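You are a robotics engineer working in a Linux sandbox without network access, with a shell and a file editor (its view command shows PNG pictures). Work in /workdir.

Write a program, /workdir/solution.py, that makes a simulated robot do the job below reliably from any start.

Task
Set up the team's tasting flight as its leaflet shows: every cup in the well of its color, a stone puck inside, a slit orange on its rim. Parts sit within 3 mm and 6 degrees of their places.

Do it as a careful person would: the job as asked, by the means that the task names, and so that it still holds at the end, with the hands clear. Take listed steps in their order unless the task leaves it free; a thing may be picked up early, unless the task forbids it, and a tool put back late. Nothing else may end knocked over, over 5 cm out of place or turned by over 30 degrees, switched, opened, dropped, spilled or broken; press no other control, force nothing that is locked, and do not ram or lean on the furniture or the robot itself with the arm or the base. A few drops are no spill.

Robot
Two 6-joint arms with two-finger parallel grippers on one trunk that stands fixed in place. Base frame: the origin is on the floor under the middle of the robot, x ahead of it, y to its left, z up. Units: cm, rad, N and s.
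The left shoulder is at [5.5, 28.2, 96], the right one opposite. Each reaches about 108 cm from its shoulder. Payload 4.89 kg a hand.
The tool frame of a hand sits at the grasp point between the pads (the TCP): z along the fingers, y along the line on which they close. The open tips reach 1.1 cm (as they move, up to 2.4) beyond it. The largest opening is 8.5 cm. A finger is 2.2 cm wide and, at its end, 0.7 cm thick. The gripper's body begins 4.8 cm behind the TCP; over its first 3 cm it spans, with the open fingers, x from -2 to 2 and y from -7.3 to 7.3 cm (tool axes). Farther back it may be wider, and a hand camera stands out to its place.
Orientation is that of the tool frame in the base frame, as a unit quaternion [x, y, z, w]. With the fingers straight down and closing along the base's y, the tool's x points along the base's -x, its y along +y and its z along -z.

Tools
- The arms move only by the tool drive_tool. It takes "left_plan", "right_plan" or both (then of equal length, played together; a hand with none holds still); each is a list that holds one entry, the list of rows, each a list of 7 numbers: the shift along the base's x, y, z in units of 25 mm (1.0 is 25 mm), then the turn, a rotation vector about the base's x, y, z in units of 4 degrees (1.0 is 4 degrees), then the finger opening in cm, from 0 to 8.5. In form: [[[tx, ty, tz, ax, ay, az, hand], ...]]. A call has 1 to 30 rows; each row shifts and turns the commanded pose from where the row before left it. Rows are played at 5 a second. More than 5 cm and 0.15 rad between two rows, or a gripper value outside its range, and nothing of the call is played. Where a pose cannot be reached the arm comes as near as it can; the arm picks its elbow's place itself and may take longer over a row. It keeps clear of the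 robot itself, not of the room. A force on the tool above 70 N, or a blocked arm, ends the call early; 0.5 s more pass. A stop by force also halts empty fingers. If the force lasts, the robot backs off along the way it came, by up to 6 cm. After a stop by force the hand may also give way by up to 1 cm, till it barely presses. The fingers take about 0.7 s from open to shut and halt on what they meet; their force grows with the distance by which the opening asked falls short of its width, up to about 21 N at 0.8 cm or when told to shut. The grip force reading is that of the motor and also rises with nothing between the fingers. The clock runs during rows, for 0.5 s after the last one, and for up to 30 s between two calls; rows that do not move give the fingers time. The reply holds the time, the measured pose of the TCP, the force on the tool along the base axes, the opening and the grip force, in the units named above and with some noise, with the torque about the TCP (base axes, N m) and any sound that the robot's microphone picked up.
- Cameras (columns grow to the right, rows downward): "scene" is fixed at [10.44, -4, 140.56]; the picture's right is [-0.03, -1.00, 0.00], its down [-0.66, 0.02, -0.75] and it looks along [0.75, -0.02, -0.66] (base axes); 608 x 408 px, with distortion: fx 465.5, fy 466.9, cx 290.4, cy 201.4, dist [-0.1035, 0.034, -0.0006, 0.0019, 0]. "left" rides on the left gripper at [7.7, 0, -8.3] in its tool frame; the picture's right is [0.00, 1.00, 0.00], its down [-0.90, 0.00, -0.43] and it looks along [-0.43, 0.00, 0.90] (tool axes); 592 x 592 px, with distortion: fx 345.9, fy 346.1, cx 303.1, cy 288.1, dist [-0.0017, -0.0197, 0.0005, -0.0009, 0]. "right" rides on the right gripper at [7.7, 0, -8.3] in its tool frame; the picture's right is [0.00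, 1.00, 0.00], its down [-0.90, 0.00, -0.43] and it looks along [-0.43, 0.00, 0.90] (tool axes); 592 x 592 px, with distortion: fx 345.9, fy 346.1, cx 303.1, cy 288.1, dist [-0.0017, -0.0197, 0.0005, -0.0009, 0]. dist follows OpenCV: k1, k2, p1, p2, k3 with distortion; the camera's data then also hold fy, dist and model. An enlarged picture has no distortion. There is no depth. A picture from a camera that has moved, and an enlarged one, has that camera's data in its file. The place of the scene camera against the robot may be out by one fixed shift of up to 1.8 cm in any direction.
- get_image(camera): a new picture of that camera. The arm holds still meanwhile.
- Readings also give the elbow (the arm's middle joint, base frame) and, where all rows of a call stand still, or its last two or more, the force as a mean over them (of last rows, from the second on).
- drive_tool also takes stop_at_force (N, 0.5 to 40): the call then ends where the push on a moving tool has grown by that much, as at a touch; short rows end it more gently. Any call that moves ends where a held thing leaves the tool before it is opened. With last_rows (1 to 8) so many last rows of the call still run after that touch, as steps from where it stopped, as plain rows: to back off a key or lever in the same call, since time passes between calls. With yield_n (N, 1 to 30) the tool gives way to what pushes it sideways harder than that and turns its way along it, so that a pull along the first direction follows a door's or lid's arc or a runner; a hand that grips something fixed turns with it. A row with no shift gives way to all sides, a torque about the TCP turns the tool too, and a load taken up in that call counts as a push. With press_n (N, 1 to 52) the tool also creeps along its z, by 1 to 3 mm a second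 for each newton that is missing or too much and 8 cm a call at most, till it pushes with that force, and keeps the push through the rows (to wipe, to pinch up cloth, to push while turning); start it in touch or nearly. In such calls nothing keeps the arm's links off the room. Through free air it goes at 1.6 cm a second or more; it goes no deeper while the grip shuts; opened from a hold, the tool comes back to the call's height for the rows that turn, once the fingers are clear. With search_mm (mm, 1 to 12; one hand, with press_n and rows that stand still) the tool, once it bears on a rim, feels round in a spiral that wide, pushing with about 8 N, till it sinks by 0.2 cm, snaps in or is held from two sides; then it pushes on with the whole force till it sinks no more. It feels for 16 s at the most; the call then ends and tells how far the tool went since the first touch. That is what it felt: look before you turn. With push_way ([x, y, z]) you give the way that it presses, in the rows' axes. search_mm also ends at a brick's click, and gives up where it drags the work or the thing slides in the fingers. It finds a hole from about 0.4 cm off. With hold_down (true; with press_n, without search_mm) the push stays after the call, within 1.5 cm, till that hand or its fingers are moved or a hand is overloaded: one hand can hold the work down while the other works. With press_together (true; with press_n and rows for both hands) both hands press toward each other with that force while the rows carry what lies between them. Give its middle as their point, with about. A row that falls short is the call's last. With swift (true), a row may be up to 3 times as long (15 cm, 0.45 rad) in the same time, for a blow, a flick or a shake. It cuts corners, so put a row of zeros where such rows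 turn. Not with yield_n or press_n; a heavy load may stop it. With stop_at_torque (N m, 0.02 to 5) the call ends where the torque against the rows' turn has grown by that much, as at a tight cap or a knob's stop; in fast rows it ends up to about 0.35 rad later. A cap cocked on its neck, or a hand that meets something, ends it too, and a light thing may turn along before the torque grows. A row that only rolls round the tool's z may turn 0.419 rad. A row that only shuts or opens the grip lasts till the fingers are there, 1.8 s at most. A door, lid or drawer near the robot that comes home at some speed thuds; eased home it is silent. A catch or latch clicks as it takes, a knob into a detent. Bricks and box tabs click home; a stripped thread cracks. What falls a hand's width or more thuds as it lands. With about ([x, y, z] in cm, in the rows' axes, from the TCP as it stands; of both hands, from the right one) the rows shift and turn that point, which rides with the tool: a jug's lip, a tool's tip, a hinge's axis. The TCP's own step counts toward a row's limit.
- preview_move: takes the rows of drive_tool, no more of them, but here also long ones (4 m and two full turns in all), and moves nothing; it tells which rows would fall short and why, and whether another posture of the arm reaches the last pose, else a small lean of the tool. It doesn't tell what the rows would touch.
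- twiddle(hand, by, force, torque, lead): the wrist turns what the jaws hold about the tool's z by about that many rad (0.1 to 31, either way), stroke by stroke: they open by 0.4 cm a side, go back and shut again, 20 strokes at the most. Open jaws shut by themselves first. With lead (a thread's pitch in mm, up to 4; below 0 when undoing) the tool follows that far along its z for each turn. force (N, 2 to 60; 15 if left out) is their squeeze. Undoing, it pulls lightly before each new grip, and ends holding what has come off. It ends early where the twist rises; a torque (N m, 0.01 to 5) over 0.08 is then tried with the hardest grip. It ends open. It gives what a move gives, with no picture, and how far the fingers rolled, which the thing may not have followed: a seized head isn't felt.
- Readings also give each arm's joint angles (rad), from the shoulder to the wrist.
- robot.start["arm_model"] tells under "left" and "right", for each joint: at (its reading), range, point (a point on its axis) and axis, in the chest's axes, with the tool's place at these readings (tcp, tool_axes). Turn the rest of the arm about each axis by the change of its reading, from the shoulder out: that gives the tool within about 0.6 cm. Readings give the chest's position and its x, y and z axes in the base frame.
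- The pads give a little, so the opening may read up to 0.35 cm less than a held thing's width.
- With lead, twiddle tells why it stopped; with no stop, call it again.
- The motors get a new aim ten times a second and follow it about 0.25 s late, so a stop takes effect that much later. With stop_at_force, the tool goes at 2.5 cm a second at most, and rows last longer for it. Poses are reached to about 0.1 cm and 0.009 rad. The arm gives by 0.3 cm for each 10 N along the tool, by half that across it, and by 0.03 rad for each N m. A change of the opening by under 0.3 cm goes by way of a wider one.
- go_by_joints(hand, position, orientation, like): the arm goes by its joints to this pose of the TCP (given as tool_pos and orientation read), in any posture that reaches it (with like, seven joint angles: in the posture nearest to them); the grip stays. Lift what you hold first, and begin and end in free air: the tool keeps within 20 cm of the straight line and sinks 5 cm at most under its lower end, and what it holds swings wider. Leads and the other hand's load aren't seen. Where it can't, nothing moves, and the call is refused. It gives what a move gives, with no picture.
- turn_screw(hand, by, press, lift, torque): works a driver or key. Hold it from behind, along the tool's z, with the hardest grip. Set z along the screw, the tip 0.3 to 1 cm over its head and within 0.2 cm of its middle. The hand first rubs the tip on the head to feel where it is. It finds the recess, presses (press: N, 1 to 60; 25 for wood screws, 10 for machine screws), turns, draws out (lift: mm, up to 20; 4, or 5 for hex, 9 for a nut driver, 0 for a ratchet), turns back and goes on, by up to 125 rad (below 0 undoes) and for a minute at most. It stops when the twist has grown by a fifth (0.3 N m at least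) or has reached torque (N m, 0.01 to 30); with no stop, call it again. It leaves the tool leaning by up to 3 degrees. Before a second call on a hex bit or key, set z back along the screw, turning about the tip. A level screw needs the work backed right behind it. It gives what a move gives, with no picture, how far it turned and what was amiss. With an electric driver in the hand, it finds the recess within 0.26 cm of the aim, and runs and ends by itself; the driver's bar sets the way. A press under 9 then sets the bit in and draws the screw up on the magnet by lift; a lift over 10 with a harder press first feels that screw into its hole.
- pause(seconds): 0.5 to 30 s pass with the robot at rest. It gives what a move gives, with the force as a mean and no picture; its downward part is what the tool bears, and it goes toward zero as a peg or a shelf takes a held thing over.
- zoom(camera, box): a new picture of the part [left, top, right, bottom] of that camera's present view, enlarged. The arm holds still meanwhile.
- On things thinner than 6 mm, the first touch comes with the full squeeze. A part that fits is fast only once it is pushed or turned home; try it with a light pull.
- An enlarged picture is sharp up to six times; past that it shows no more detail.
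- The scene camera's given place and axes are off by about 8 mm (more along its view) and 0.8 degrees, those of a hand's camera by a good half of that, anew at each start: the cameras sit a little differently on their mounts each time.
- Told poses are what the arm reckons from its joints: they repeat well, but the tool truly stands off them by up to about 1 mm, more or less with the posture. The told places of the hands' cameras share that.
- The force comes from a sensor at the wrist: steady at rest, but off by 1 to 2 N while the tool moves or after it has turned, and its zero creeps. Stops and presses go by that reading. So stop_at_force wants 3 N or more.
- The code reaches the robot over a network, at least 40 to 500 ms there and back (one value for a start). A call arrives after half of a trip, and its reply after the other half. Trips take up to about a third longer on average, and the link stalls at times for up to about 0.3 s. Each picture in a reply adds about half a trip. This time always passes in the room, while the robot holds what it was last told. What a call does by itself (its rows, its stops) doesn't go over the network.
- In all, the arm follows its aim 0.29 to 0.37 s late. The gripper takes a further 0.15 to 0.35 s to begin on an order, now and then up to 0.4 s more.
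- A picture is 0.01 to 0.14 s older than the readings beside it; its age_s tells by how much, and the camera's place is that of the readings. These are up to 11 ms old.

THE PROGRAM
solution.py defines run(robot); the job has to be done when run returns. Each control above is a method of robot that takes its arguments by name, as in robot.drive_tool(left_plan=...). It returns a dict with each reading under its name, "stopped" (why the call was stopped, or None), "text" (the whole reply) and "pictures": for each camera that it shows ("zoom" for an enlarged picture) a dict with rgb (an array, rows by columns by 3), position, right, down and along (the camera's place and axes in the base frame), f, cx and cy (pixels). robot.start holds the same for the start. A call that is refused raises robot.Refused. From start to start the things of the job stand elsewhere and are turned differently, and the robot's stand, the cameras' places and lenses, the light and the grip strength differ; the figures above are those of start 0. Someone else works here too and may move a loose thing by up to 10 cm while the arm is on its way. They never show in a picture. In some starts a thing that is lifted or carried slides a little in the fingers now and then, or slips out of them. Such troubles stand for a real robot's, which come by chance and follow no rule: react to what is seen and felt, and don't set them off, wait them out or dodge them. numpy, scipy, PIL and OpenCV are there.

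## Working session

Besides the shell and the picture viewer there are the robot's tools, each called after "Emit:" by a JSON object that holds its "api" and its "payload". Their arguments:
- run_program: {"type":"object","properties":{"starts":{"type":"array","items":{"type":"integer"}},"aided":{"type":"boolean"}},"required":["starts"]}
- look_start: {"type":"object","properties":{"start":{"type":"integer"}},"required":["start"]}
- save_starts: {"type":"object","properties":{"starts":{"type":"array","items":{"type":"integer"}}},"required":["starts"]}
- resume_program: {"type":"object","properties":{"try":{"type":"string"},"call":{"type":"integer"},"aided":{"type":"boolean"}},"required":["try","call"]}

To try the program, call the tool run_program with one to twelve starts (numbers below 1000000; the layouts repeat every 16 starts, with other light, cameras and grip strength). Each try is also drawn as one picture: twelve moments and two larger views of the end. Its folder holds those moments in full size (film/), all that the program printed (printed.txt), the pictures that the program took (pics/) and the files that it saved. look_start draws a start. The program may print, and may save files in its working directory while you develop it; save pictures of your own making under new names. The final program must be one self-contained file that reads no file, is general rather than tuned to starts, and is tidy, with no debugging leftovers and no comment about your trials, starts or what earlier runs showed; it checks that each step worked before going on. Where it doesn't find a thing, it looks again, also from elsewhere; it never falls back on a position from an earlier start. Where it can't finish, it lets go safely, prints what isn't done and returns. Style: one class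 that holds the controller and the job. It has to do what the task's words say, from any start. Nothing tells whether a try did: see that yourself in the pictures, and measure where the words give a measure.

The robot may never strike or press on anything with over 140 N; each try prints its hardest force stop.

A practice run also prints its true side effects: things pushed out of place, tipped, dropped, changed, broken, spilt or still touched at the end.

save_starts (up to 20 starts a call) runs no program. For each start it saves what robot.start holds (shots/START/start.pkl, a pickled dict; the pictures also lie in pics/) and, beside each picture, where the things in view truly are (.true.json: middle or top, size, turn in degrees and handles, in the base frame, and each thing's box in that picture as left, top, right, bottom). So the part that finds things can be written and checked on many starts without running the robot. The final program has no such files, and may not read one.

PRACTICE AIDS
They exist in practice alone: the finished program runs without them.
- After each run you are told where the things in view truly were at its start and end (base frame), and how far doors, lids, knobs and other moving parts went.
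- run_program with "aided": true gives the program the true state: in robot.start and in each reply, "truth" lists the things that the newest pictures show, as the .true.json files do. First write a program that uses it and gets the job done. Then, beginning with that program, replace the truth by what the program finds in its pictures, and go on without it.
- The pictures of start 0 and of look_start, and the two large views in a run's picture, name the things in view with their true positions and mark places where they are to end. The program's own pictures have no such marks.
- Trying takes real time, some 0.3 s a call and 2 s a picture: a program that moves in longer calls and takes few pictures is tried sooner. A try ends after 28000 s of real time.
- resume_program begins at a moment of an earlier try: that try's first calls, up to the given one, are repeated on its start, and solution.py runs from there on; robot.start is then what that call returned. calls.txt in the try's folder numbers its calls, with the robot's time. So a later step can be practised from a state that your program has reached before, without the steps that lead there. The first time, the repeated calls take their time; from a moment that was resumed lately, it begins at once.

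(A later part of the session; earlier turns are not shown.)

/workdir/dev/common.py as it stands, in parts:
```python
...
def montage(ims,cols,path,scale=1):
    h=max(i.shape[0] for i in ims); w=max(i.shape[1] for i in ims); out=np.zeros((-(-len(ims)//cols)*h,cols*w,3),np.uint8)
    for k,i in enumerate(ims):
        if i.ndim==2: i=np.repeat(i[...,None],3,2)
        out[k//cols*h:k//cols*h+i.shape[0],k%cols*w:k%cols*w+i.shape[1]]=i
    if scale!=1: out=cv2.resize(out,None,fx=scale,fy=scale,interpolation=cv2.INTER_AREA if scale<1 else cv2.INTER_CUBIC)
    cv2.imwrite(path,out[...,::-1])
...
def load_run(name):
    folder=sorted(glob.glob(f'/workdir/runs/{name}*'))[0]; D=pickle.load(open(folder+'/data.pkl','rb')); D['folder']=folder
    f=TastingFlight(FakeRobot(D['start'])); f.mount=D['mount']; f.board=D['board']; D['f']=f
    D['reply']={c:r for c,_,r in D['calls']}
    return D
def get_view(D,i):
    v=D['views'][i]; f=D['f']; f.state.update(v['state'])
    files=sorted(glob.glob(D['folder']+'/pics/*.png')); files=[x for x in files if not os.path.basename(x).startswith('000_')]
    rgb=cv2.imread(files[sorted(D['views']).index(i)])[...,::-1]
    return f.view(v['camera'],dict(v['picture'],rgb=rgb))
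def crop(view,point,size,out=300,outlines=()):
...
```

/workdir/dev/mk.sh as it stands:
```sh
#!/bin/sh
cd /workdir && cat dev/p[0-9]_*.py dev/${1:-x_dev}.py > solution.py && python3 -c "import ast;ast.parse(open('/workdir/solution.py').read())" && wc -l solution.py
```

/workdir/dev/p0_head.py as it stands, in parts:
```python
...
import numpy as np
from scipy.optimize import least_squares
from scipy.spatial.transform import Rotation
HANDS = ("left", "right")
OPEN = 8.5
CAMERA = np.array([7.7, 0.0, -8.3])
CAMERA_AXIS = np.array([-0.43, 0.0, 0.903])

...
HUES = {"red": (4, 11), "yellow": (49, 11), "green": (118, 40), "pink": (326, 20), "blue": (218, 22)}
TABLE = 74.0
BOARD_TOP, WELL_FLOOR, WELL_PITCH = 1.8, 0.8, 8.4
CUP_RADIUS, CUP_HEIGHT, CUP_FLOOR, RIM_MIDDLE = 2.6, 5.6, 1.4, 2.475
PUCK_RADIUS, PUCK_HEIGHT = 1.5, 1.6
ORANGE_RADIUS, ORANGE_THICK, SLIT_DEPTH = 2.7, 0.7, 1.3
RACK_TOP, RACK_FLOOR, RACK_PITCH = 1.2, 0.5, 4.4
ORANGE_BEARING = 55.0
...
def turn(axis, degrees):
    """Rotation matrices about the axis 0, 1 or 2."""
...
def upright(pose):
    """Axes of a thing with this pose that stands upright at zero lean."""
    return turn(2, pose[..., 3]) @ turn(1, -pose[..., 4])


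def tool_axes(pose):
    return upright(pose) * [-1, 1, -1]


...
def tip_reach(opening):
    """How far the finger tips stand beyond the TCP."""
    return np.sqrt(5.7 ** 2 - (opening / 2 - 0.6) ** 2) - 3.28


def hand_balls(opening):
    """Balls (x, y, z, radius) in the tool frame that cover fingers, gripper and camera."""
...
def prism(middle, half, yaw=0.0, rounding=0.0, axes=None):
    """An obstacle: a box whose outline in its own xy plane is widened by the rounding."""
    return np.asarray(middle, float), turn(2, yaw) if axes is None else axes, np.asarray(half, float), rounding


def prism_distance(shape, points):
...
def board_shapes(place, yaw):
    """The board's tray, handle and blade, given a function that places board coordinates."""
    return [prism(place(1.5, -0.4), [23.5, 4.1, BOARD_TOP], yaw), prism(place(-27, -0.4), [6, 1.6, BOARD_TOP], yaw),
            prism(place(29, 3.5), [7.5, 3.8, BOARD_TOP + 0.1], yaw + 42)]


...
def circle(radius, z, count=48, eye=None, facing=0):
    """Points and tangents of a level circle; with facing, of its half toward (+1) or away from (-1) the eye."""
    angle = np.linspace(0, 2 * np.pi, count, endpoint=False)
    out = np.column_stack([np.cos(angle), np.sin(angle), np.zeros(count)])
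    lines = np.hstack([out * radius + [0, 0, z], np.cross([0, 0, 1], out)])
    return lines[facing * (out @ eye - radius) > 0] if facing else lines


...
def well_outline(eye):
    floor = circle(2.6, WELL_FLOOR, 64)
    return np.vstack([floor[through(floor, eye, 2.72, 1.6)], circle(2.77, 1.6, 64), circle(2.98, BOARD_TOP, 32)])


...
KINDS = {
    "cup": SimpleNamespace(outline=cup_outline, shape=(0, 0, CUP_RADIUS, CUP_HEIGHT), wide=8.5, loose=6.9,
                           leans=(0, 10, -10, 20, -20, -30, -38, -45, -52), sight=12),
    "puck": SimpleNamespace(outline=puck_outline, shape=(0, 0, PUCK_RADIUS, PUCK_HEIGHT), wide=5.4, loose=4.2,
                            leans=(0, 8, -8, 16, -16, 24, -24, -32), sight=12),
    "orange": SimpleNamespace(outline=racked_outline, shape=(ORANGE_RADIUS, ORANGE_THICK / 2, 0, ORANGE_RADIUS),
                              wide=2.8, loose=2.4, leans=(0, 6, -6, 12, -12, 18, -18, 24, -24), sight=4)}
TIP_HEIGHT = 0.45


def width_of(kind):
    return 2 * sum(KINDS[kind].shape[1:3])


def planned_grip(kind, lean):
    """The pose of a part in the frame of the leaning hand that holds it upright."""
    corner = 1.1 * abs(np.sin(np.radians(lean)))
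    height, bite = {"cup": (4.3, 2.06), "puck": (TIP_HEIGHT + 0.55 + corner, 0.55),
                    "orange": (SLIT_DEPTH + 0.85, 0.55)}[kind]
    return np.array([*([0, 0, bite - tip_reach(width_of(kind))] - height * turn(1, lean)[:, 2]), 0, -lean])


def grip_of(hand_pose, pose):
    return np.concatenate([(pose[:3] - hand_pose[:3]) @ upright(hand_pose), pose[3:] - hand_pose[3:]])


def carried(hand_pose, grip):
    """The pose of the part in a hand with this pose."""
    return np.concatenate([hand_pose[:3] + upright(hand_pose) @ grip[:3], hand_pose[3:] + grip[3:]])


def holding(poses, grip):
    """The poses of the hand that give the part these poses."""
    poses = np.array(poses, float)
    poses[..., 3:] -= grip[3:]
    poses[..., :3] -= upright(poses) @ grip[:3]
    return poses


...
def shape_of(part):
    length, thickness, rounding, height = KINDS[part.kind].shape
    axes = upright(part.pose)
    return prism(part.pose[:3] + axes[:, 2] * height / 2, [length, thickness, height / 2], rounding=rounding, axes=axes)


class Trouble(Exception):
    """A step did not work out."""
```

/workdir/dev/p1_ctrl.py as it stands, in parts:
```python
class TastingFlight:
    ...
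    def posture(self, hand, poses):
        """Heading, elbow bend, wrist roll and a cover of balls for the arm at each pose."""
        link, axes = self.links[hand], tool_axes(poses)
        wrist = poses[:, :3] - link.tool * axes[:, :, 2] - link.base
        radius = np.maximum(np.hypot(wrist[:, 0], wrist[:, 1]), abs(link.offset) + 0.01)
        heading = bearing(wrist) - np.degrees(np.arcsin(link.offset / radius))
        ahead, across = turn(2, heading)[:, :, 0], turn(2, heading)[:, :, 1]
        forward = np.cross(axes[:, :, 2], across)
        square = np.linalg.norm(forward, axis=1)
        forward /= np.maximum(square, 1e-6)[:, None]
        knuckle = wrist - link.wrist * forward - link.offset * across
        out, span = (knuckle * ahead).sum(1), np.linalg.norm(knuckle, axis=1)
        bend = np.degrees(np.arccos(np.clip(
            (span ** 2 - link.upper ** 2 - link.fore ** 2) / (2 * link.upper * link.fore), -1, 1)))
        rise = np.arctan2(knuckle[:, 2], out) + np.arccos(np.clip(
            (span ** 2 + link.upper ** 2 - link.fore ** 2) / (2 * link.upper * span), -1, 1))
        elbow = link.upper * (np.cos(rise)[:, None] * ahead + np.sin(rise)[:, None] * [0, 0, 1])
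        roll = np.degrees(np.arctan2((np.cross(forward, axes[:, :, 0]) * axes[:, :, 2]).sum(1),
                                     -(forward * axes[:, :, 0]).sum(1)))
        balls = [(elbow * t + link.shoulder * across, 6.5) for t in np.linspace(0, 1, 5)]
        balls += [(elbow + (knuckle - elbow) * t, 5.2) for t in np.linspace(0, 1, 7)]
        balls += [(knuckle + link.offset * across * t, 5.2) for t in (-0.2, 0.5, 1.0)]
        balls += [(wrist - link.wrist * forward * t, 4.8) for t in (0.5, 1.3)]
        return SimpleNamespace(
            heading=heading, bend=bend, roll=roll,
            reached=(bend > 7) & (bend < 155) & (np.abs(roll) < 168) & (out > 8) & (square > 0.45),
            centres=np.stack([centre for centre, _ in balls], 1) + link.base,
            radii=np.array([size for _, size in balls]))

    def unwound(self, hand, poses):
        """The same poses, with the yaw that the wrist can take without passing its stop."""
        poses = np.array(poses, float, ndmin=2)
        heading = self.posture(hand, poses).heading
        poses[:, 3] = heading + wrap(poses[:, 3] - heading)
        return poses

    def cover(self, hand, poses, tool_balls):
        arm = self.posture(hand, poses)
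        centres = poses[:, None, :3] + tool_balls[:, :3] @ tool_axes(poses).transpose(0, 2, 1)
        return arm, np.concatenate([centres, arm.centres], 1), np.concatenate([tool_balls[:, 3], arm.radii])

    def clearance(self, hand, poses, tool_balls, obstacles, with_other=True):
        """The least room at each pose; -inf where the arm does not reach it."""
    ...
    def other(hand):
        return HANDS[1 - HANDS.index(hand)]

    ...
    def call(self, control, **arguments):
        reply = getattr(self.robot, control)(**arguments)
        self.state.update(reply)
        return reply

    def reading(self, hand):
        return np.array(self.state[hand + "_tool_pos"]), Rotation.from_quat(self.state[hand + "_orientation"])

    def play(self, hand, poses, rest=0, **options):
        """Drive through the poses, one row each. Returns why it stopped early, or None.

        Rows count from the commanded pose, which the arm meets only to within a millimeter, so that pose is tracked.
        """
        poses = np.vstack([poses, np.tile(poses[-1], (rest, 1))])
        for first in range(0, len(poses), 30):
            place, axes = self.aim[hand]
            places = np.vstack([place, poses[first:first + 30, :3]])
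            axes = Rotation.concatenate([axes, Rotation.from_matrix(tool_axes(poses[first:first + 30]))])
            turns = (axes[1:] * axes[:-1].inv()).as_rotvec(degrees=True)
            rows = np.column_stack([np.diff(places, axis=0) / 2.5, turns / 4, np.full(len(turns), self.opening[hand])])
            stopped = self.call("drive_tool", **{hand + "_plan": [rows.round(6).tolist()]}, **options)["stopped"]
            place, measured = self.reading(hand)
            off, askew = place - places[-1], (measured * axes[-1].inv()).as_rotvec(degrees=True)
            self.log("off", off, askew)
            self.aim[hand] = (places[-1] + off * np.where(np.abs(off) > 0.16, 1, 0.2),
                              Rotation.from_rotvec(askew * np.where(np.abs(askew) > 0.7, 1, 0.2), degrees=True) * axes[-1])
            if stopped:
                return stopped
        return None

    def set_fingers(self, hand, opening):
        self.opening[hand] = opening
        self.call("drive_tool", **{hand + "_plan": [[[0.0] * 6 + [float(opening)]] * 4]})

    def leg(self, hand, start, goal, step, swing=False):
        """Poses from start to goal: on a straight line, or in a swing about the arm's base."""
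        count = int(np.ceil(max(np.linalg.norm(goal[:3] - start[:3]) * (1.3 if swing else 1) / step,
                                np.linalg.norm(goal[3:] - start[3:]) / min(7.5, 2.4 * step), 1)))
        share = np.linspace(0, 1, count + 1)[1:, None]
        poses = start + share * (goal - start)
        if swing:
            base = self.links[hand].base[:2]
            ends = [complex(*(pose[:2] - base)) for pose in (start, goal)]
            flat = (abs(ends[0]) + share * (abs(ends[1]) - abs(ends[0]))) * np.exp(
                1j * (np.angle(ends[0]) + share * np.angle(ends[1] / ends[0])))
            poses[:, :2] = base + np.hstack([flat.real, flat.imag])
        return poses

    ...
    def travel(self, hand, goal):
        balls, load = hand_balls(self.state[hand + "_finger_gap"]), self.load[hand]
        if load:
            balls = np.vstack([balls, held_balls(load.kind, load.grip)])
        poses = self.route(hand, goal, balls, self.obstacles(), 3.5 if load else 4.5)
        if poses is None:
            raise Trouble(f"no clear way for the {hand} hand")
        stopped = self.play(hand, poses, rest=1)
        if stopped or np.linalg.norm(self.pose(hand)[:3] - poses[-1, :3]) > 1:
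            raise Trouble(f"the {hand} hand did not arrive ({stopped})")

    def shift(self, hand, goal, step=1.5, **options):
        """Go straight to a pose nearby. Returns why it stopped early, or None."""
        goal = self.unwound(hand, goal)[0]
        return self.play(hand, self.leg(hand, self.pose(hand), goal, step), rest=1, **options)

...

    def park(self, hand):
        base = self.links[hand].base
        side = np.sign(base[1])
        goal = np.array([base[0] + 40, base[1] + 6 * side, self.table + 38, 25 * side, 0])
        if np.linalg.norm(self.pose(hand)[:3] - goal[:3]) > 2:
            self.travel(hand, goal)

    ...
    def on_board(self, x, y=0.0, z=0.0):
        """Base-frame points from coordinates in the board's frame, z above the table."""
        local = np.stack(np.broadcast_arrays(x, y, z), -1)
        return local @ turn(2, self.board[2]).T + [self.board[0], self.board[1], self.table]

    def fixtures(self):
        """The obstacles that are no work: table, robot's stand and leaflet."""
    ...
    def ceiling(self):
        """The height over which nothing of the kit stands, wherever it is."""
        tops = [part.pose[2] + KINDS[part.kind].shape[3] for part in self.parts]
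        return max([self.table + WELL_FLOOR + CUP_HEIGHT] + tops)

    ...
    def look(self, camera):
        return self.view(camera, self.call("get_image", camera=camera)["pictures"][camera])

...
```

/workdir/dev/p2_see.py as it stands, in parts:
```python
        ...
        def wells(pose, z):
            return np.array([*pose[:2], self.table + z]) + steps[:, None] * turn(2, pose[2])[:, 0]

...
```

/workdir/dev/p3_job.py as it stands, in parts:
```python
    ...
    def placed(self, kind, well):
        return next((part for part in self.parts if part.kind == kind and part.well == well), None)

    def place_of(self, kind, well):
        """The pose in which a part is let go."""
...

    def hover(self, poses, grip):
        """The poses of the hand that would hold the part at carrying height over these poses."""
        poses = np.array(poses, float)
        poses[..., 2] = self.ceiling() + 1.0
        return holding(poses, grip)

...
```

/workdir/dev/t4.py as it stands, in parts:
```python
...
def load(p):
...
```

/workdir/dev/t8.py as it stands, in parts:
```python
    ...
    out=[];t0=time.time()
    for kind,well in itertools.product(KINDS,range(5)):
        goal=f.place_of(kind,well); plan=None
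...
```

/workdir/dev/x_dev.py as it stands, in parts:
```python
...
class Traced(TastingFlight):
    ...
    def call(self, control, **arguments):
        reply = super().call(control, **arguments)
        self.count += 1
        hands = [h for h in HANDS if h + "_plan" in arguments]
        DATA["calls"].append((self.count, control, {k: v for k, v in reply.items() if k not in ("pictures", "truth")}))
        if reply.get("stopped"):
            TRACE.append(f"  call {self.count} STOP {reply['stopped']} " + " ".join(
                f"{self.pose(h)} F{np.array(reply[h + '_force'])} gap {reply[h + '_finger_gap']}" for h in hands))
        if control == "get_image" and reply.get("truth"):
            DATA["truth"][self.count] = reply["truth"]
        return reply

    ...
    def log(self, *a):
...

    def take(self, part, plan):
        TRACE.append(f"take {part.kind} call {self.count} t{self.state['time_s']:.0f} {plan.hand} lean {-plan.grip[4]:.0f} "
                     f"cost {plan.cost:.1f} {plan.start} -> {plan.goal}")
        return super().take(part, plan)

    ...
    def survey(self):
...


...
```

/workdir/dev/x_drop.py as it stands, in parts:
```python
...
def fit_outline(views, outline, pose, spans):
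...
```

```bash
cd /workdir && cat > dev/t9.py <<'E'
from common import *
D=load_run('009'); f=D['f']; ims=[]
for idx,name,p0,spans,res in D['fits']:
    if name=='orange_outline' and spans[4]>0:
        i=idx[0]; v=get_view(D,i); out=[]
        for sp in ([0.6,0,0.8,0,0],[0.6,0,0,0,0],[0,0,0.8,0,12]):
            p,sh,se=fit_outline([v],orange_outline,p0,sp); d=p-p0; d[:3]=d[:3]@turn(2,p0[3]); out.append(f'{d[[0,2,4]]} {sh:.2f}')
        t=min((t for t in D['truth'][i] if 'orange' in t['name']),key=lambda t:np.linalg.norm(np.array(t['centre'])-p0[:3]))
        print(i,*out,'true',(np.array(t['centre'])-[0,0,1.35]-p0[:3])@turn(2,p0[3]),t['tilt'],t['size'])
        print([ (j,min((t for t in D['truth'][j] if 'orange' in t['name']),key=lambda t:np.linalg.norm(np.array(t['centre'])-p0[:3]))['foot_top_z']) for j in sorted(D['truth']) if i<j<i+10][:2])
        if len(ims)<2: ims.append(crop(v,p0[:3]+[0,0,1],7,500,[(orange_outline,p0)]))
for idx,name,p0,spans,res in D['fits']:
    if name=='racked_outline' and idx[0] in (208,): ims.append(crop(get_view(D,idx[0]),res[0][:3]+[0,0,1],8,500,[(racked_outline,res[0])]))
montage(ims,3,'pics/a.png')
E
python3 dev/t9.py
```

```text
216 [0.04 0.02 0.  ] 0.95 [0.04 0.   0.  ] 0.95 [ 0.    0.05 -0.92] 0.95 true [ 0.11  0.   -0.01] 1 [5.4, 0.7, 2.7]
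[(220, [79.0, 81.7]), (223, [79.0, 81.7])]
233 [0. 0. 0.] 0.95 [0. 0. 0.] 0.95 [0.   0.03 0.63] 0.95 true [-0.03  0.02  0.  ] 0 [5.4, 0.7, 2.7]
[(239, [79.0, 81.7]), (242, [79.0, 81.7])]
252 [0.05 0.03 0.  ] 0.95 [0.08 0.   0.  ] 0.95 [ 0.    0.09 -0.46] 0.95 true [ 0.1  -0.05  0.02] 1 [5.4, 0.7, 2.7]
[(258, [79.0, 81.7]), (261, [79.0, 81.7])]
271 [0.02 0.   0.  ] 0.95 [0.03 0.   0.  ] 0.95 [ 0.    0.01 -1.1 ] 0.93 true [ 0.09 -0.13 -0.03] 0 [5.4, 0.7, 2.7]
[(277, [79.0, 81.7]), (280, [79.0, 81.7])]
290 [-0.03  0.02  0.  ] 0.97 [0. 0. 0.] 0.97 [0.   0.   0.63] 0.95 true [ 0.03 -0.02 -0.03] 1 [5.4, 0.7, 2.7]
[(296, [79.0, 81.7]), (299, [79.0, 81.7])]
```

View /workdir/pics/a.png

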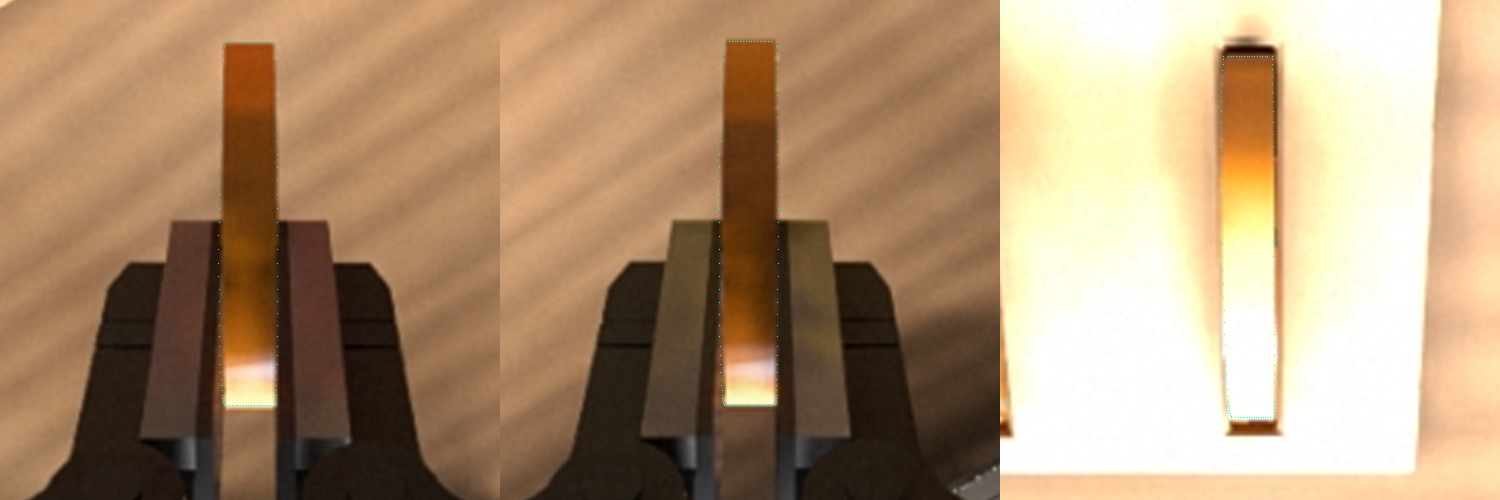

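```bash
cd /workdir && python3 - <<'E'
s=open('dev/p0_head.py').read()
s=s.replace("BOARD_TOP, WELL_FLOOR, WELL_PITCH = 1.8, 0.8, 8.4","BOARD_TOP, WELL_FLOOR, WELL_PITCH = 1.8, 0.9, 8.4")
s=s.replace("floor = circle(2.6, WELL_FLOOR, 64)","floor = circle(2.6, 0.8, 64)")
s=s.replace("2.7, 0.7, 1.3","2.7, 0.7, 1.5").replace('"orange": (SLIT_DEPTH + 0.85, 0.55)','"orange": (SLIT_DEPTH + 0.75, 0.5)')
s=s.replace("from scipy.optimize import least_squares","from scipy.optimize import least_squares, linear_sum_assignment")
s=s.replace("TIP_HEIGHT = 0.45\n","TIP_HEIGHT = 0.45\nUP = np.array([0, 0, 1.0, 0, 0])\n")
open('dev/p0_head.py','w').write(s)

s=open('dev/p1_ctrl.py').read()
s=s.replace('''            self.log("off", off, askew)
''','')
s=s.replace('''            heading=heading, bend=bend, roll=roll,
''','''            heading=heading, bend=bend, roll=roll, ahead=ahead, span=span,
''')
a=s.index('    def set_fingers('); b=s.index('    def leg(')
s=s[:a]+'''    def stand(self, hand, rows, **options):
        return self.call("drive_tool", **{hand + "_plan": [[[0.0] * 6 + [float(self.opening[hand])]] * rows]}, **options)

    def set_fingers(self, hand, opening):
        self.opening[hand] = opening
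        self.stand(hand, 3)

'''+s[b:]
s=s.replace('''        balls, load = hand_balls(self.state[hand + "_finger_gap"]), self.load[hand]
        if load:
''','''        load = self.load[hand]
        balls = hand_balls(width_of(load.kind) if load else self.opening[hand])
        if load:
''')
a=s.index('    def shift('); b=s.index('    def park(')
s=s[:a]+'''    def glide(self, hand, corners, **options):
        """Go on straight lines through corners (pose, step per row). Returns why it stopped early, or None."""
        start, legs = self.pose(hand), []
        for pose, step in corners:
            pose = self.unwound(hand, pose)[0]
            legs.append(self.leg(hand, start, pose, step))
            start = pose
        return self.play(hand, np.vstack(legs), rest=1, **options)

    def lower(self, hand, goal, slow=0.0, beyond=0.0):
        """Come down on the goal and up to `beyond` past it till a touch, gently from `slow` cm above it.

        Returns how far above the goal the hand ended.
        """
        for _ in range(2):
            height = self.pose(hand)[2] - goal[2]
            stages = [(STRAIGHT, 0.5), (slow, 0.5), (-beyond, 0.1)]
            corners = [(goal + UP * level, step) for level, step in stages if level < height] or [(goal, 0.1)]
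            if not self.glide(hand, corners, stop_at_force=4.0) or self.pose(hand)[2] - goal[2] < STRAIGHT:
                break
        return self.pose(hand)[2] - goal[2]

    def lift(self, hand, goal):
        """Go straight up, and then on to the goal."""
        start = self.pose(hand)
        corner = start + UP * np.clip(goal[2] - start[2], 0, STRAIGHT)
        return self.glide(hand, [(corner, 0.8), (goal, 1.8)])

'''+s[b:]
s=s.replace('''    def cover(self''','''    def within_reach(self, hand, poses):
        """The same poses, drawn toward the arm's base where the elbow would be stretched."""
        link, flat = self.links[hand], np.array(poses, float, ndmin=2)
        arm = self.posture(hand, flat)
        flat[:, :3] -= arm.ahead * np.clip(arm.span - (link.upper + link.fore) * np.cos(np.radians(8)), 0, 4)[:, None]
        return flat.reshape(np.shape(poses))

    def cover(self''')
open('dev/p1_ctrl.py','w').write(s)
s=open('dev/p0_head.py').read()
s=s.replace("OPEN = 8.5\n","OPEN = 8.5\nSTRAIGHT = 2.4  # so far above a part's place the hand moves only up and down\n")
open('dev/p0_head.py','w').write(s)

s=open('dev/p3_job.py').read()
a=s.index('    def hover(self')
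s=s[:a]+'''    def hover(self, hand, poses, grip):
        """The poses of the hand that would hold the part at carrying height over these poses."""
        poses = np.array(poses, float)
        poses[..., 2] = self.ceiling() + 1.0
        return self.within_reach(hand, holding(poses, grip))

    def lookout(self, hand, kind, poses, grip):
        """The poses of the hand at carrying height from which its camera sees these poses past a held part."""
        hands = self.hover(hand, poses, grip)
        axes, angle = tool_axes(hands), KINDS[kind].sight + 0.2 * max(grip[4], 0)
        eye, ray = hands[..., :3] + axes @ CAMERA, axes @ turn(1, -angle)[:, 2]
        target = poses[..., :3] + [0, 0, 1]
        hands[..., :3] += target - eye - ray * (target - eye)[..., 2:] / ray[..., 2:]
        return self.within_reach(hand, hands)

    def effort(self, hand, part, poses, grip, opening):
        """How awkward it is for the hand to have the part at each of these poses; inf where it cannot be done."""
        low, high = holding(poses, grip), self.hover(hand, poses, grip)
        corner = low + UP * np.minimum(high[:, 2:3] - low[:, 2:3], STRAIGHT)
        way = np.vstack([low, (low + corner) / 2, corner, (corner + high) / 2, high,
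                         self.lookout(hand, part.kind, poses, grip)])
        apart = [(np.linalg.norm(one.pose[:2] - poses[0, :2]), shape_of(one)) for one in self.parts if one is not part]
        supports = self.fixtures()[:1] + [shape for distance, shape in apart if distance < 2.7]
        others = self.fixtures()[1:] + [shape for distance, shape in apart if 2.7 <= distance < 25]
        others += board_shapes(self.on_board, self.board[2])
        if self.rack is not None:
            (supports if part.kind == "orange" else others).append(
                prism(self.rack[:3], [3.5, 11.5, RACK_TOP], self.rack[3]))
        room = self.clearance(hand, way, hand_balls(opening), others, False).reshape(6, -1).min(0)
        rests = self.clearance(hand, low, hand_balls(width_of(part.kind)), supports, False) < 0
        arm = self.posture(hand, way)
        bend = arm.bend.reshape(6, -1).min(0)
        cost = 3 * np.clip(1.6 - room, 0, 2) ** 2 + 0.05 * np.maximum(32 - bend, 0) + 0.02 * abs(grip[4])
        return np.where((room < 0.25) | rests, np.inf, cost), arm.roll[:len(poses)]

    def plan(self, part, goal):
        """The least awkward way to take the part and to put it at the goal, or None."""
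        kind, plans = KINDS[part.kind], []
        turns = np.outer(np.arange(0, 360, 180 if part.kind == "orange" else 10), [0, 0, 0, 1, 0])
        for lean, hand in itertools.product(kind.leans, HANDS):
            if plans and min(plan.cost for plan in plans) < 0.04 * abs(lean):
                break
            grip = planned_grip(part.kind, lean)
            taking, roll = self.effort(hand, part, part.pose + turns, grip, kind.wide)
            if not np.isfinite(taking).any():
                continue
            putting, end_roll = self.effort(hand, part, goal + turns, grip, kind.loose)
            costs = (taking[:, None] + putting + 0.002 * np.abs(roll[:, None] - end_roll)
                     + 0.001 * (np.abs(roll[:, None]) + np.abs(end_roll)))
            first, last = np.unravel_index(costs.argmin(), costs.shape)
            if np.isfinite(costs[first, last]):
                plans.append(SimpleNamespace(part=part, hand=hand, grip=grip, cost=costs[first, last],
                                             start=part.pose + turns[first], goal=goal + turns[last]))
        return min(plans, key=lambda plan: plan.cost, default=None)

    def free_spots(self, part):
        """Poses on the table beside the board where the part would stand free."""
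        spots = []
        for x, y in itertools.product(range(-24, 25, 6), (-10, 10, 14)):
            point = self.on_board(x, y)
            shapes = [shape_of(one) for one in self.parts if one is not part] + self.fixtures()[1:]
            shapes += board_shapes(self.on_board, self.board[2])
            if self.rack is not None:
                shapes.append(prism(self.rack[:3], [3.5, 11.5, RACK_TOP], self.rack[3]))
            if min(prism_distance(shape, point + [0, 0, 0.5]) for shape in shapes) > 5:
                spots.append(np.array([*point, self.board[2] + ORANGE_BEARING, 0]))
        return spots

    def relay(self, part, goal):
        """A plan that brings the part to a spot from which it can be put at the goal, or None."""
        plans = []
        for spot in self.free_spots(part):
            first, stands = self.plan(part, spot), part.pose
            part.pose = spot
            second = first and self.plan(part, goal)
            part.pose = stands
            if second:
                first.cost += second.cost
                plans.append(first)
        return min(plans, key=lambda plan: plan.cost, default=None)

    def choose(self, kind, wells):
        """Share the loose parts out among the wells: the plan of the easiest, and its well (None for a relay)."""
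        parts = [part for part in self.parts if part.kind == kind and part.well is None]
        plans, costs = {}, np.full((len(parts), len(wells)), 1000.0)
        for (i, part), (j, well) in itertools.product(enumerate(parts), enumerate(wells)):
            if kind != "cup" or part.color == list(HUES)[well]:
                plans[i, j] = self.plan(part, self.place_of(kind, well))
                costs[i, j] = plans[i, j].cost if plans[i, j] else 100
        for i, j in sorted(zip(*linear_sum_assignment(costs)), key=lambda pair: costs[pair]):
            if 6 < costs[i, j] < 1000:
                relay = self.relay(parts[i], self.place_of(kind, wells[j]))
                if relay and relay.cost + 2 < costs[i, j]:
                    return relay, None
            if plans.get((i, j)):
                return plans[i, j], wells[j]
        raise Trouble(f"no {kind} is found within reach")

    # ------------------------------------------------------------------ handling

    @staticmethod
    def sight(view, outline, pose, spans, what):
        """The pose of a thing that should be within the spans of this one."""
        found, share, seen = fit_outline([view], outline, pose, spans)
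        if share < 0.6 or seen < 0.25 or np.linalg.norm(found[:2] - pose[:2]) > 1.4 * max(spans[:2]):
            raise Trouble(f"the {what} is not where it should be")
        return found

    def holds(self, hand, part):
        return -0.45 < self.state[hand + "_finger_gap"] - width_of(part.kind) < 0.3

    def take(self, plan):
        hand, part, grip, kind = plan.hand, plan.part, plan.grip, KINDS[plan.part.kind]
        outline = racked_outline if part.kind == "orange" and plan.start[2] > self.table + 0.2 else kind.outline
        self.park(self.other(hand))
        self.opening[hand] = kind.wide
        self.travel(hand, self.lookout(hand, part.kind, plan.start, grip))
        part.pose = self.sight(self.look(hand), outline, plan.start, [1, 1, 0, 8 * (part.kind == "orange"), 0], part.kind)
        self.glide(hand, [(self.hover(hand, part.pose, grip), 2.5)])
        if self.lower(hand, holding(part.pose, grip)) > 0.25:
            raise Trouble(f"the hand met something over the {part.kind}")
        self.sight(self.look(hand), outline, part.pose, [0.3, 0.3, 0, 0, 0], part.kind)
        self.set_fingers(hand, max(width_of(part.kind) - 1.2, 0))
        if not self.holds(hand, part):
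            raise Trouble(f"the fingers missed the {part.kind}")
        part.grip = grip_of(self.pose(hand), part.pose) * [1, 0, 1, 0, 1]
        self.load[hand] = part
        if self.lift(hand, self.hover(hand, part.pose, grip)):
            raise Trouble(f"the {part.kind} did not come up")

    def check_grip(self, hand, view):
        """Measure how the load sits in the fingers."""
        part, pose = self.load[hand], self.pose(hand)
        if not self.holds(hand, part):
            raise Trouble(f"the {part.kind} slipped out")
        found = self.sight(view, KINDS[part.kind].outline, carried(pose, part.grip),
                           [1.0, 0, 1.2, 0, 0 if part.kind == "orange" else 16], f"held {part.kind}")
        slide = (grip_of(pose, found) - part.grip) * [1, 0, 1, 0, 1]
        if np.linalg.norm(slide[:3]) > {"cup": 0.1, "puck": 0.22, "orange": 0.12}[part.kind] or abs(slide[4]) > 2:
            self.log("SLIDE", slide)
            part.grip = part.grip + slide

    def approach(self, plan, well):
        """Carry the load over its place and look at both. Returns the pose that it is to get."""
        hand, part, goal = plan.hand, plan.part, plan.goal.copy()
        self.travel(hand, self.lookout(hand, part.kind, goal, plan.grip))
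        view = self.look(hand)
        self.check_grip(hand, view)
        if well is not None and part.kind == "cup":
            goal[:2] = self.sight(view, well_outline, [*goal[:2], self.table, 0, 0], [1, 1, 0, 0, 0], "well")[:2]
        elif well is not None:
            cup = self.placed("cup", well)
            cup.pose = self.sight(view, rim_outline, cup.pose, [0.4, 0.4, 0, 0, 0], "cup")
            goal[:3] = self.place_of(part.kind, well)[:3]
        if self.glide(hand, [(self.hover(hand, goal, part.grip), 2.0)]):
            raise Trouble(f"the {part.kind} did not arrive")
        return goal

    def release(self, hand, goal, well):
        """Let the load go, and look at it from above."""
        part = self.load[hand]
        self.set_fingers(hand, KINDS[part.kind].loose)
        self.load[hand], part.pose, part.well = None, goal, well
        self.lift(hand, self.hover(hand, goal, part.grip) + UP)
        return self.look(hand)

    def set_down(self, plan):
        hand, part = plan.hand, plan.part
        goal = self.approach(plan, None)
        if abs(self.lower(hand, holding(goal, part.grip), 0.8, 0.4)) > 0.35:
            raise Trouble(f"the {part.kind} did not come down on the table")
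        self.sight(self.release(hand, goal, None), KINDS[part.kind].outline, goal, [0.6, 0.6, 0, 0, 0], part.kind)

    def put_cup(self, plan, well):
        hand, cup = plan.hand, plan.part
        goal = self.approach(plan, well)
        seated = holding(goal, cup.grip)
        left = self.lower(hand, seated, 1.5, 0.4)
        self.log("left", left)
        if 0.2 < left < 1.3:
            self.stand(hand, 3, press_n=10.0, search_mm=3.0, push_way=[0, 0, -1])
            self.aim[hand] = self.reading(hand)
        self.check_grip(hand, self.look(hand))
        stands = carried(self.pose(hand), cup.grip)
        self.log("stands", stands - goal)
        if abs(stands[2] - goal[2]) > 0.3:
            raise Trouble("the cup did not go into its well")
        view = self.release(hand, goal, well)
        cup.pose = self.sight(view, cup_outline, goal, [0.25, 0.25, 0, 0, 0], "placed cup")

    def put_puck(self, plan, well):
        hand, puck, cup = plan.hand, plan.part, self.placed("cup", well)
        goal = self.approach(plan, well)
        over = holding(goal, puck.grip)
        over[2] = holding(goal, plan.grip)[2]
        if self.lower(hand, over, 0.4) > 0.4:
            raise Trouble("the puck met something over the cup")
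        view = self.look(hand)
        self.check_grip(hand, view)
        self.sight(view, rim_outline, cup.pose, [0.3, 0.3, 0, 0, 0], "cup")
        self.center_puck(hand, plan, well, self.release(hand, goal, well))

    def center_puck(self, hand, plan, well, view):
        """Draw the puck to the middle of its cup with the shut fingers' tips."""
        puck, cup = plan.part, self.placed("cup", well)
        for _ in range(5):
            cup.pose = self.sight(view, rim_outline, cup.pose, [0.3, 0.3, 0, 0, 0], "cup")
            middle = np.array([*cup.pose[:3], plan.goal[3], 0]) + UP * CUP_FLOOR
            puck.pose = self.sight(view, puck_outline, middle, [0.95, 0.95, 0, 0, 0], "placed puck")
            way = middle - puck.pose
            if np.linalg.norm(way) < 0.16:
                return
            lean = -plan.grip[4]
            touch = middle - way / 2 + [0, 0, PUCK_HEIGHT + 1.1 * abs(np.sin(np.radians(lean))), 0, lean]
            touch[:3] += turn(2, touch[3])[:, 0] * 1.3 * np.tan(np.radians(lean)) + upright(touch)[:, 2] * tip_reach(0)
            above = self.hover(hand, middle, plan.grip) + UP
            self.set_fingers(hand, 0.0)
            self.glide(hand, [(touch + UP * 3.6, 1.5)])
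            left = self.lower(hand, touch, 0.6, 0.3)
            self.log("touch", left)
            if abs(left) < 0.3:
                self.glide(hand, [(touch + UP * left + 1.1 * way, 0.08)], press_n=3.0)
            self.glide(hand, [(self.pose(hand) + UP * 3.6, 0.8), (above, 1.5)])
            self.set_fingers(hand, KINDS["puck"].loose)
            view = self.look(hand)
        print(f"the puck in the {cup.color} cup is not in its middle")

    def put_orange(self, plan, well):
        hand, orange = plan.hand, plan.part
        goal = self.approach(plan, well)
        along = np.array([*turn(2, goal[3])[:, 0], 0, 0])
        for offset in (0, -0.1, 0.1, -0.2, 0.2, -0.3, 0.3):
            seated = holding(goal + offset * along, orange.grip)
            if offset:
                self.glide(hand, [(self.pose(hand) + UP * 0.5, 0.5), (seated + UP * (SLIT_DEPTH + 0.5), 0.5)])
            left = self.lower(hand, seated, SLIT_DEPTH + 0.4, 0.5)
            self.log("left", offset, left)
            if left < 0.3:
                break
        self.check_grip(hand, self.look(hand))
        if abs(carried(self.pose(hand), orange.grip)[2] - goal[2]) > 0.35:
            raise Trouble("the orange did not go onto the rim")
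        view = self.release(hand, goal, well)
        orange.pose = self.sight(view, orange_outline, goal, [0.3, 0.3, 0, 6, 0], "placed orange")

    # ------------------------------------------------------------------ the job

    def wanting(self, kind):
        """The wells that lack a part of this kind and are ready for it."""
        earlier = list(KINDS)[:list(KINDS).index(kind)]
        return [well for well in range(5)
                if not self.placed(kind, well) and all(self.placed(one, well) for one in earlier)]

    def fetch(self, kind):
        plan, well = self.choose(kind, self.wanting(kind))
        self.take(plan)
        if well is None:
            self.set_down(plan)
        else:
            {"cup": self.put_cup, "puck": self.put_puck, "orange": self.put_orange}[kind](plan, well)

    def recover(self):
        """Get both hands empty and clear of the work, and look everything over anew."""
        for hand in HANDS:
            part = self.load[hand]
            if part and self.holds(hand, part):
                raise RuntimeError("holding")
            self.load[hand] = None
            pose = self.pose(hand)
            if pose[2] < self.ceiling() + 4:
                self.set_fingers(hand, max(self.opening[hand], self.state[hand + "_finger_gap"] + 1 if pose[2] < 0 else 0))
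                self.lift(hand, self.within_reach(hand, pose + UP * (self.ceiling() + 5 - pose[2])))
        self.survey()

    def work(self):
        self.survey()
        for kind in KINDS:
            troubles = 0
            while self.wanting(kind) and troubles < 4:
                try:
                    self.fetch(kind)
                except Trouble as trouble:
                    print(trouble)
                    self.log("TROUBLE", trouble)
                    troubles += 1
                    self.recover()
        for hand in HANDS:
            self.park(hand)
'''
s=s.replace('''                self.set_fingers(hand, max(self.opening[hand], self.state[hand + "_finger_gap"] + 1 if pose[2] < 0 else 0))
''','''                if self.state[hand + "_finger_gap"] > self.opening[hand] + 0.15:
                    self.set_fingers(hand, min(self.state[hand + "_finger_gap"] + 1.5, OPEN))
''')
open('dev/p3_job.py','w').write(s)
s=open('dev/p0_head.py').read()
s=s.replace('"orange": SimpleNamespace(outline=racked_outline','"orange": SimpleNamespace(outline=orange_outline')
open('dev/p0_head.py','w').write(s)
s=open('dev/x_dev.py').read()
s=s.replace('''    def take(self, part, plan):
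''','''    def take(self, plan):
        part = plan.part
''').replace("super().take(part, plan)","super().take(plan)")
s=s.replace('''STOP {reply['stopped']} "''','''STOP {reply['stopped'].split(': ')[-1][:60]} "''')
open('dev/x_dev.py','w').write(s)
s=open('dev/t8.py').read()
a=s.index("    for kind,well in itertools")
s=s[:a]+'''    if f.leaflet is None: f.leaflet=(3,25.5,0)
    for kind in KINDS:
      while f.wanting(kind):
        try: plan,well=f.choose(kind,f.wanting(kind))
        except Trouble as e: out.append('NONE'); break
        out.append(f'{plan.hand[0]}{-plan.grip[4]+0:.0f}:{plan.cost:.1f}'+('R' if well is None else ''))
        p=plan.part; p.well=well; p.pose=plan.goal.copy()
        if kind=='puck' and well is not None: p.pose[2]=76.2
    print(n,' '.join(out),round(time.time()-t0))
'''
open('dev/t8.py','w').write(s)
E
python3 dev/t8.py $(seq 0 7) > /tmp/a.txt & python3 dev/t8.py $(seq 8 15) > /tmp/b.txt; wait; cat /tmp/a.txt /tmp/b.txt
```

```text
0 l0:0.0 r0:0.1 r0:0.2 r10:0.6 r20:0.9 r0:0.0 r0:0.0 r0:0.0 r0:0.0 r0:0.1 r0:0.2 r0:0.2 r0:0.2 r0:0.2 r6:0.5 3
1 l0:0.0 l20:0.8 l-30:1.5 r-30:1.6 NONE r0:0.0 r0:0.0 r0:0.2 r-8:0.6 r0:0.4 r0:0.5 r18:0.9 r12:1.5 6
2 l0:0.0 r0:0.0 r0:0.1 r0:0.1 r20:0.9 r0:0.0 l0:0.0 r0:0.0 r0:0.0 r0:0.0 r0:0.1 r0:0.1 r0:0.1 r0:0.1 r0:0.2 2
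3 r0:0.0 l0:0.0 l20:0.8 r-30:1.6 r-38:3.1 l0:0.0 r0:0.0 r0:0.2 r-8:0.6 r0:0.1 r0:0.3 r6:0.4 r12:0.6 r18:0.9 r12:1.4 7
4 r0:0.0 r0:0.0 r0:0.0 r0:0.1 r20:0.9 r0:0.0 l0:0.0 r0:0.0 r0:0.0 r0:0.0 r0:0.2 r0:0.2 r0:0.2 r0:0.2 r0:0.2 2
5 r0:0.0 r0:0.0 l0:0.0 r0:0.2 r-10:0.8 r0:0.0 r0:0.0 r0:0.0 r0:0.0 r0:0.0 r0:0.2 r0:0.2 r0:0.2 r0:0.2 r6:0.5 3
6 l0:0.0 r0:0.0 r0:0.1 r0:0.1 r10:0.6 r0:0.0 l0:0.0 r0:0.0 r0:0.0 r0:0.1 r0:0.2 r0:0.2 r0:0.2 r0:0.2 r0:0.2 2
7 r0:0.0 r0:0.1 r10:0.6 l20:0.8 r20:1.3 r0:0.0 r0:0.0 r0:0.0 r0:0.0 l0:0.1 r0:0.1 r0:0.2 r0:0.2 r0:0.2 r6:0.5 3
8 r0:0.0 r0:0.1 r10:0.5 r10:0.4 r-30:1.8 r0:0.0 r0:0.0 r0:0.0 l0:0.0 r0:0.1 r0:0.1 r0:0.2 r0:0.2 r6:0.4 r12:0.6 4
9 l0:0.0 r0:0.0 r0:0.0 r0:0.1 r20:0.9 l0:0.0 r0:0.0 r0:0.0 l0:0.0 r0:0.1 r0:0.2 r0:0.2 r0:0.2 r0:0.2 r0:0.2 2
10 l0:0.0 r0:0.0 r10:0.4 r20:0.9 l20:0.9 r0:0.0 l0:0.0 l0:0.0 r0:0.1 l-8:0.5 r0:0.1 r0:0.2 l0:0.2 r0:0.3 l6:0.4 4
11 l0:0.0 r0:0.0 r0:0.1 r-10:0.7 r20:1.1 r0:0.0 r0:0.0 r0:0.0 l0:0.0 r0:0.2 r0:0.1 r0:0.1 r0:0.1 r0:0.1 r0:0.2 2
12 l0:0.0 r10:0.7 r-10:0.7 l20:1.0 r-20:1.3 l0:0.0 r0:0.0 r0:0.0 r0:0.0 r0:0.1 r0:0.2 r0:0.2 r0:0.4 r6:0.6 r18:0.9 4
13 l0:0.0 l0:0.0 r0:0.1 r10:0.5 r20:0.9 r0:0.0 r0:0.0 r0:0.0 r0:0.0 r0:0.0 r0:0.1 r0:0.2 r0:0.2 r0:0.2 r6:0.5 3
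14 l0:0.0 r10:0.4 r20:0.9 r20:0.8 r-30:1.6 l0:0.0 r0:0.0 r0:0.0 r0:0.0 r0:0.1 r0:0.2 r0:0.2 r0:0.4 r6:0.6 r18:0.9 4
15 l0:0.0 l0:0.0 l0:0.0 l0:0.0 l-20:0.8 l0:0.0 l0:0.0 l0:0.0 l0:0.1 l0:0.0 l0:0.2 l0:0.2 l0:0.2 l0:0.2 l0:1.4 3
```

```bash
cd /workdir && python3 - <<'E'
s=open('dev/p3_job.py').read()
s=s.replace('''        for i, j in sorted(zip(*linear_sum_assignment(costs)), key=lambda pair: costs[pair]):
''','''        urgency = {pair: 0.12 * abs(plan.grip[4]) for pair, plan in plans.items() if plan and kind == "cup"}
        for i, j in sorted(zip(*linear_sum_assignment(costs)), key=lambda pair: costs[pair] - urgency.get(pair, 0)):
''').replace('''"""Share the loose parts out among the wells: the plan of the easiest, and its well (None for a relay)."""''',
'''"""Share the loose parts out among the wells: the plan to begin with, and its well (None for a relay).

        Easy parts go first, but a cup that needs a leaning hand goes before the board fills up.
        """''')
open('dev/p3_job.py','w').write(s)
E
python3 dev/t8.py 1 3 7 8 | cut -c1-70; dev/mk.sh
```

```text
1 l-30:1.5 r-45:2.1 l20:0.8 l0:0.0 NONE r0:0.0 r0:0.0 r0:0.2 r-8:0.6 r
3 r-45:2.6 r-30:1.6 l20:0.8 r0:0.0 l0:0.0 l0:0.0 r0:0.0 r0:0.2 r-8:0.6
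7 l20:0.8 r20:1.3 r10:0.6 l0:0.0 r0:0.1 r0:0.0 r0:0.0 r0:0.0 r0:0.0 l0
8 r-30:1.7 r10:0.5 r10:0.4 r0:0.0 r0:0.1 r0:0.0 r0:0.0 r0:0.0 l0:0.0 r
1260 solution.py
```

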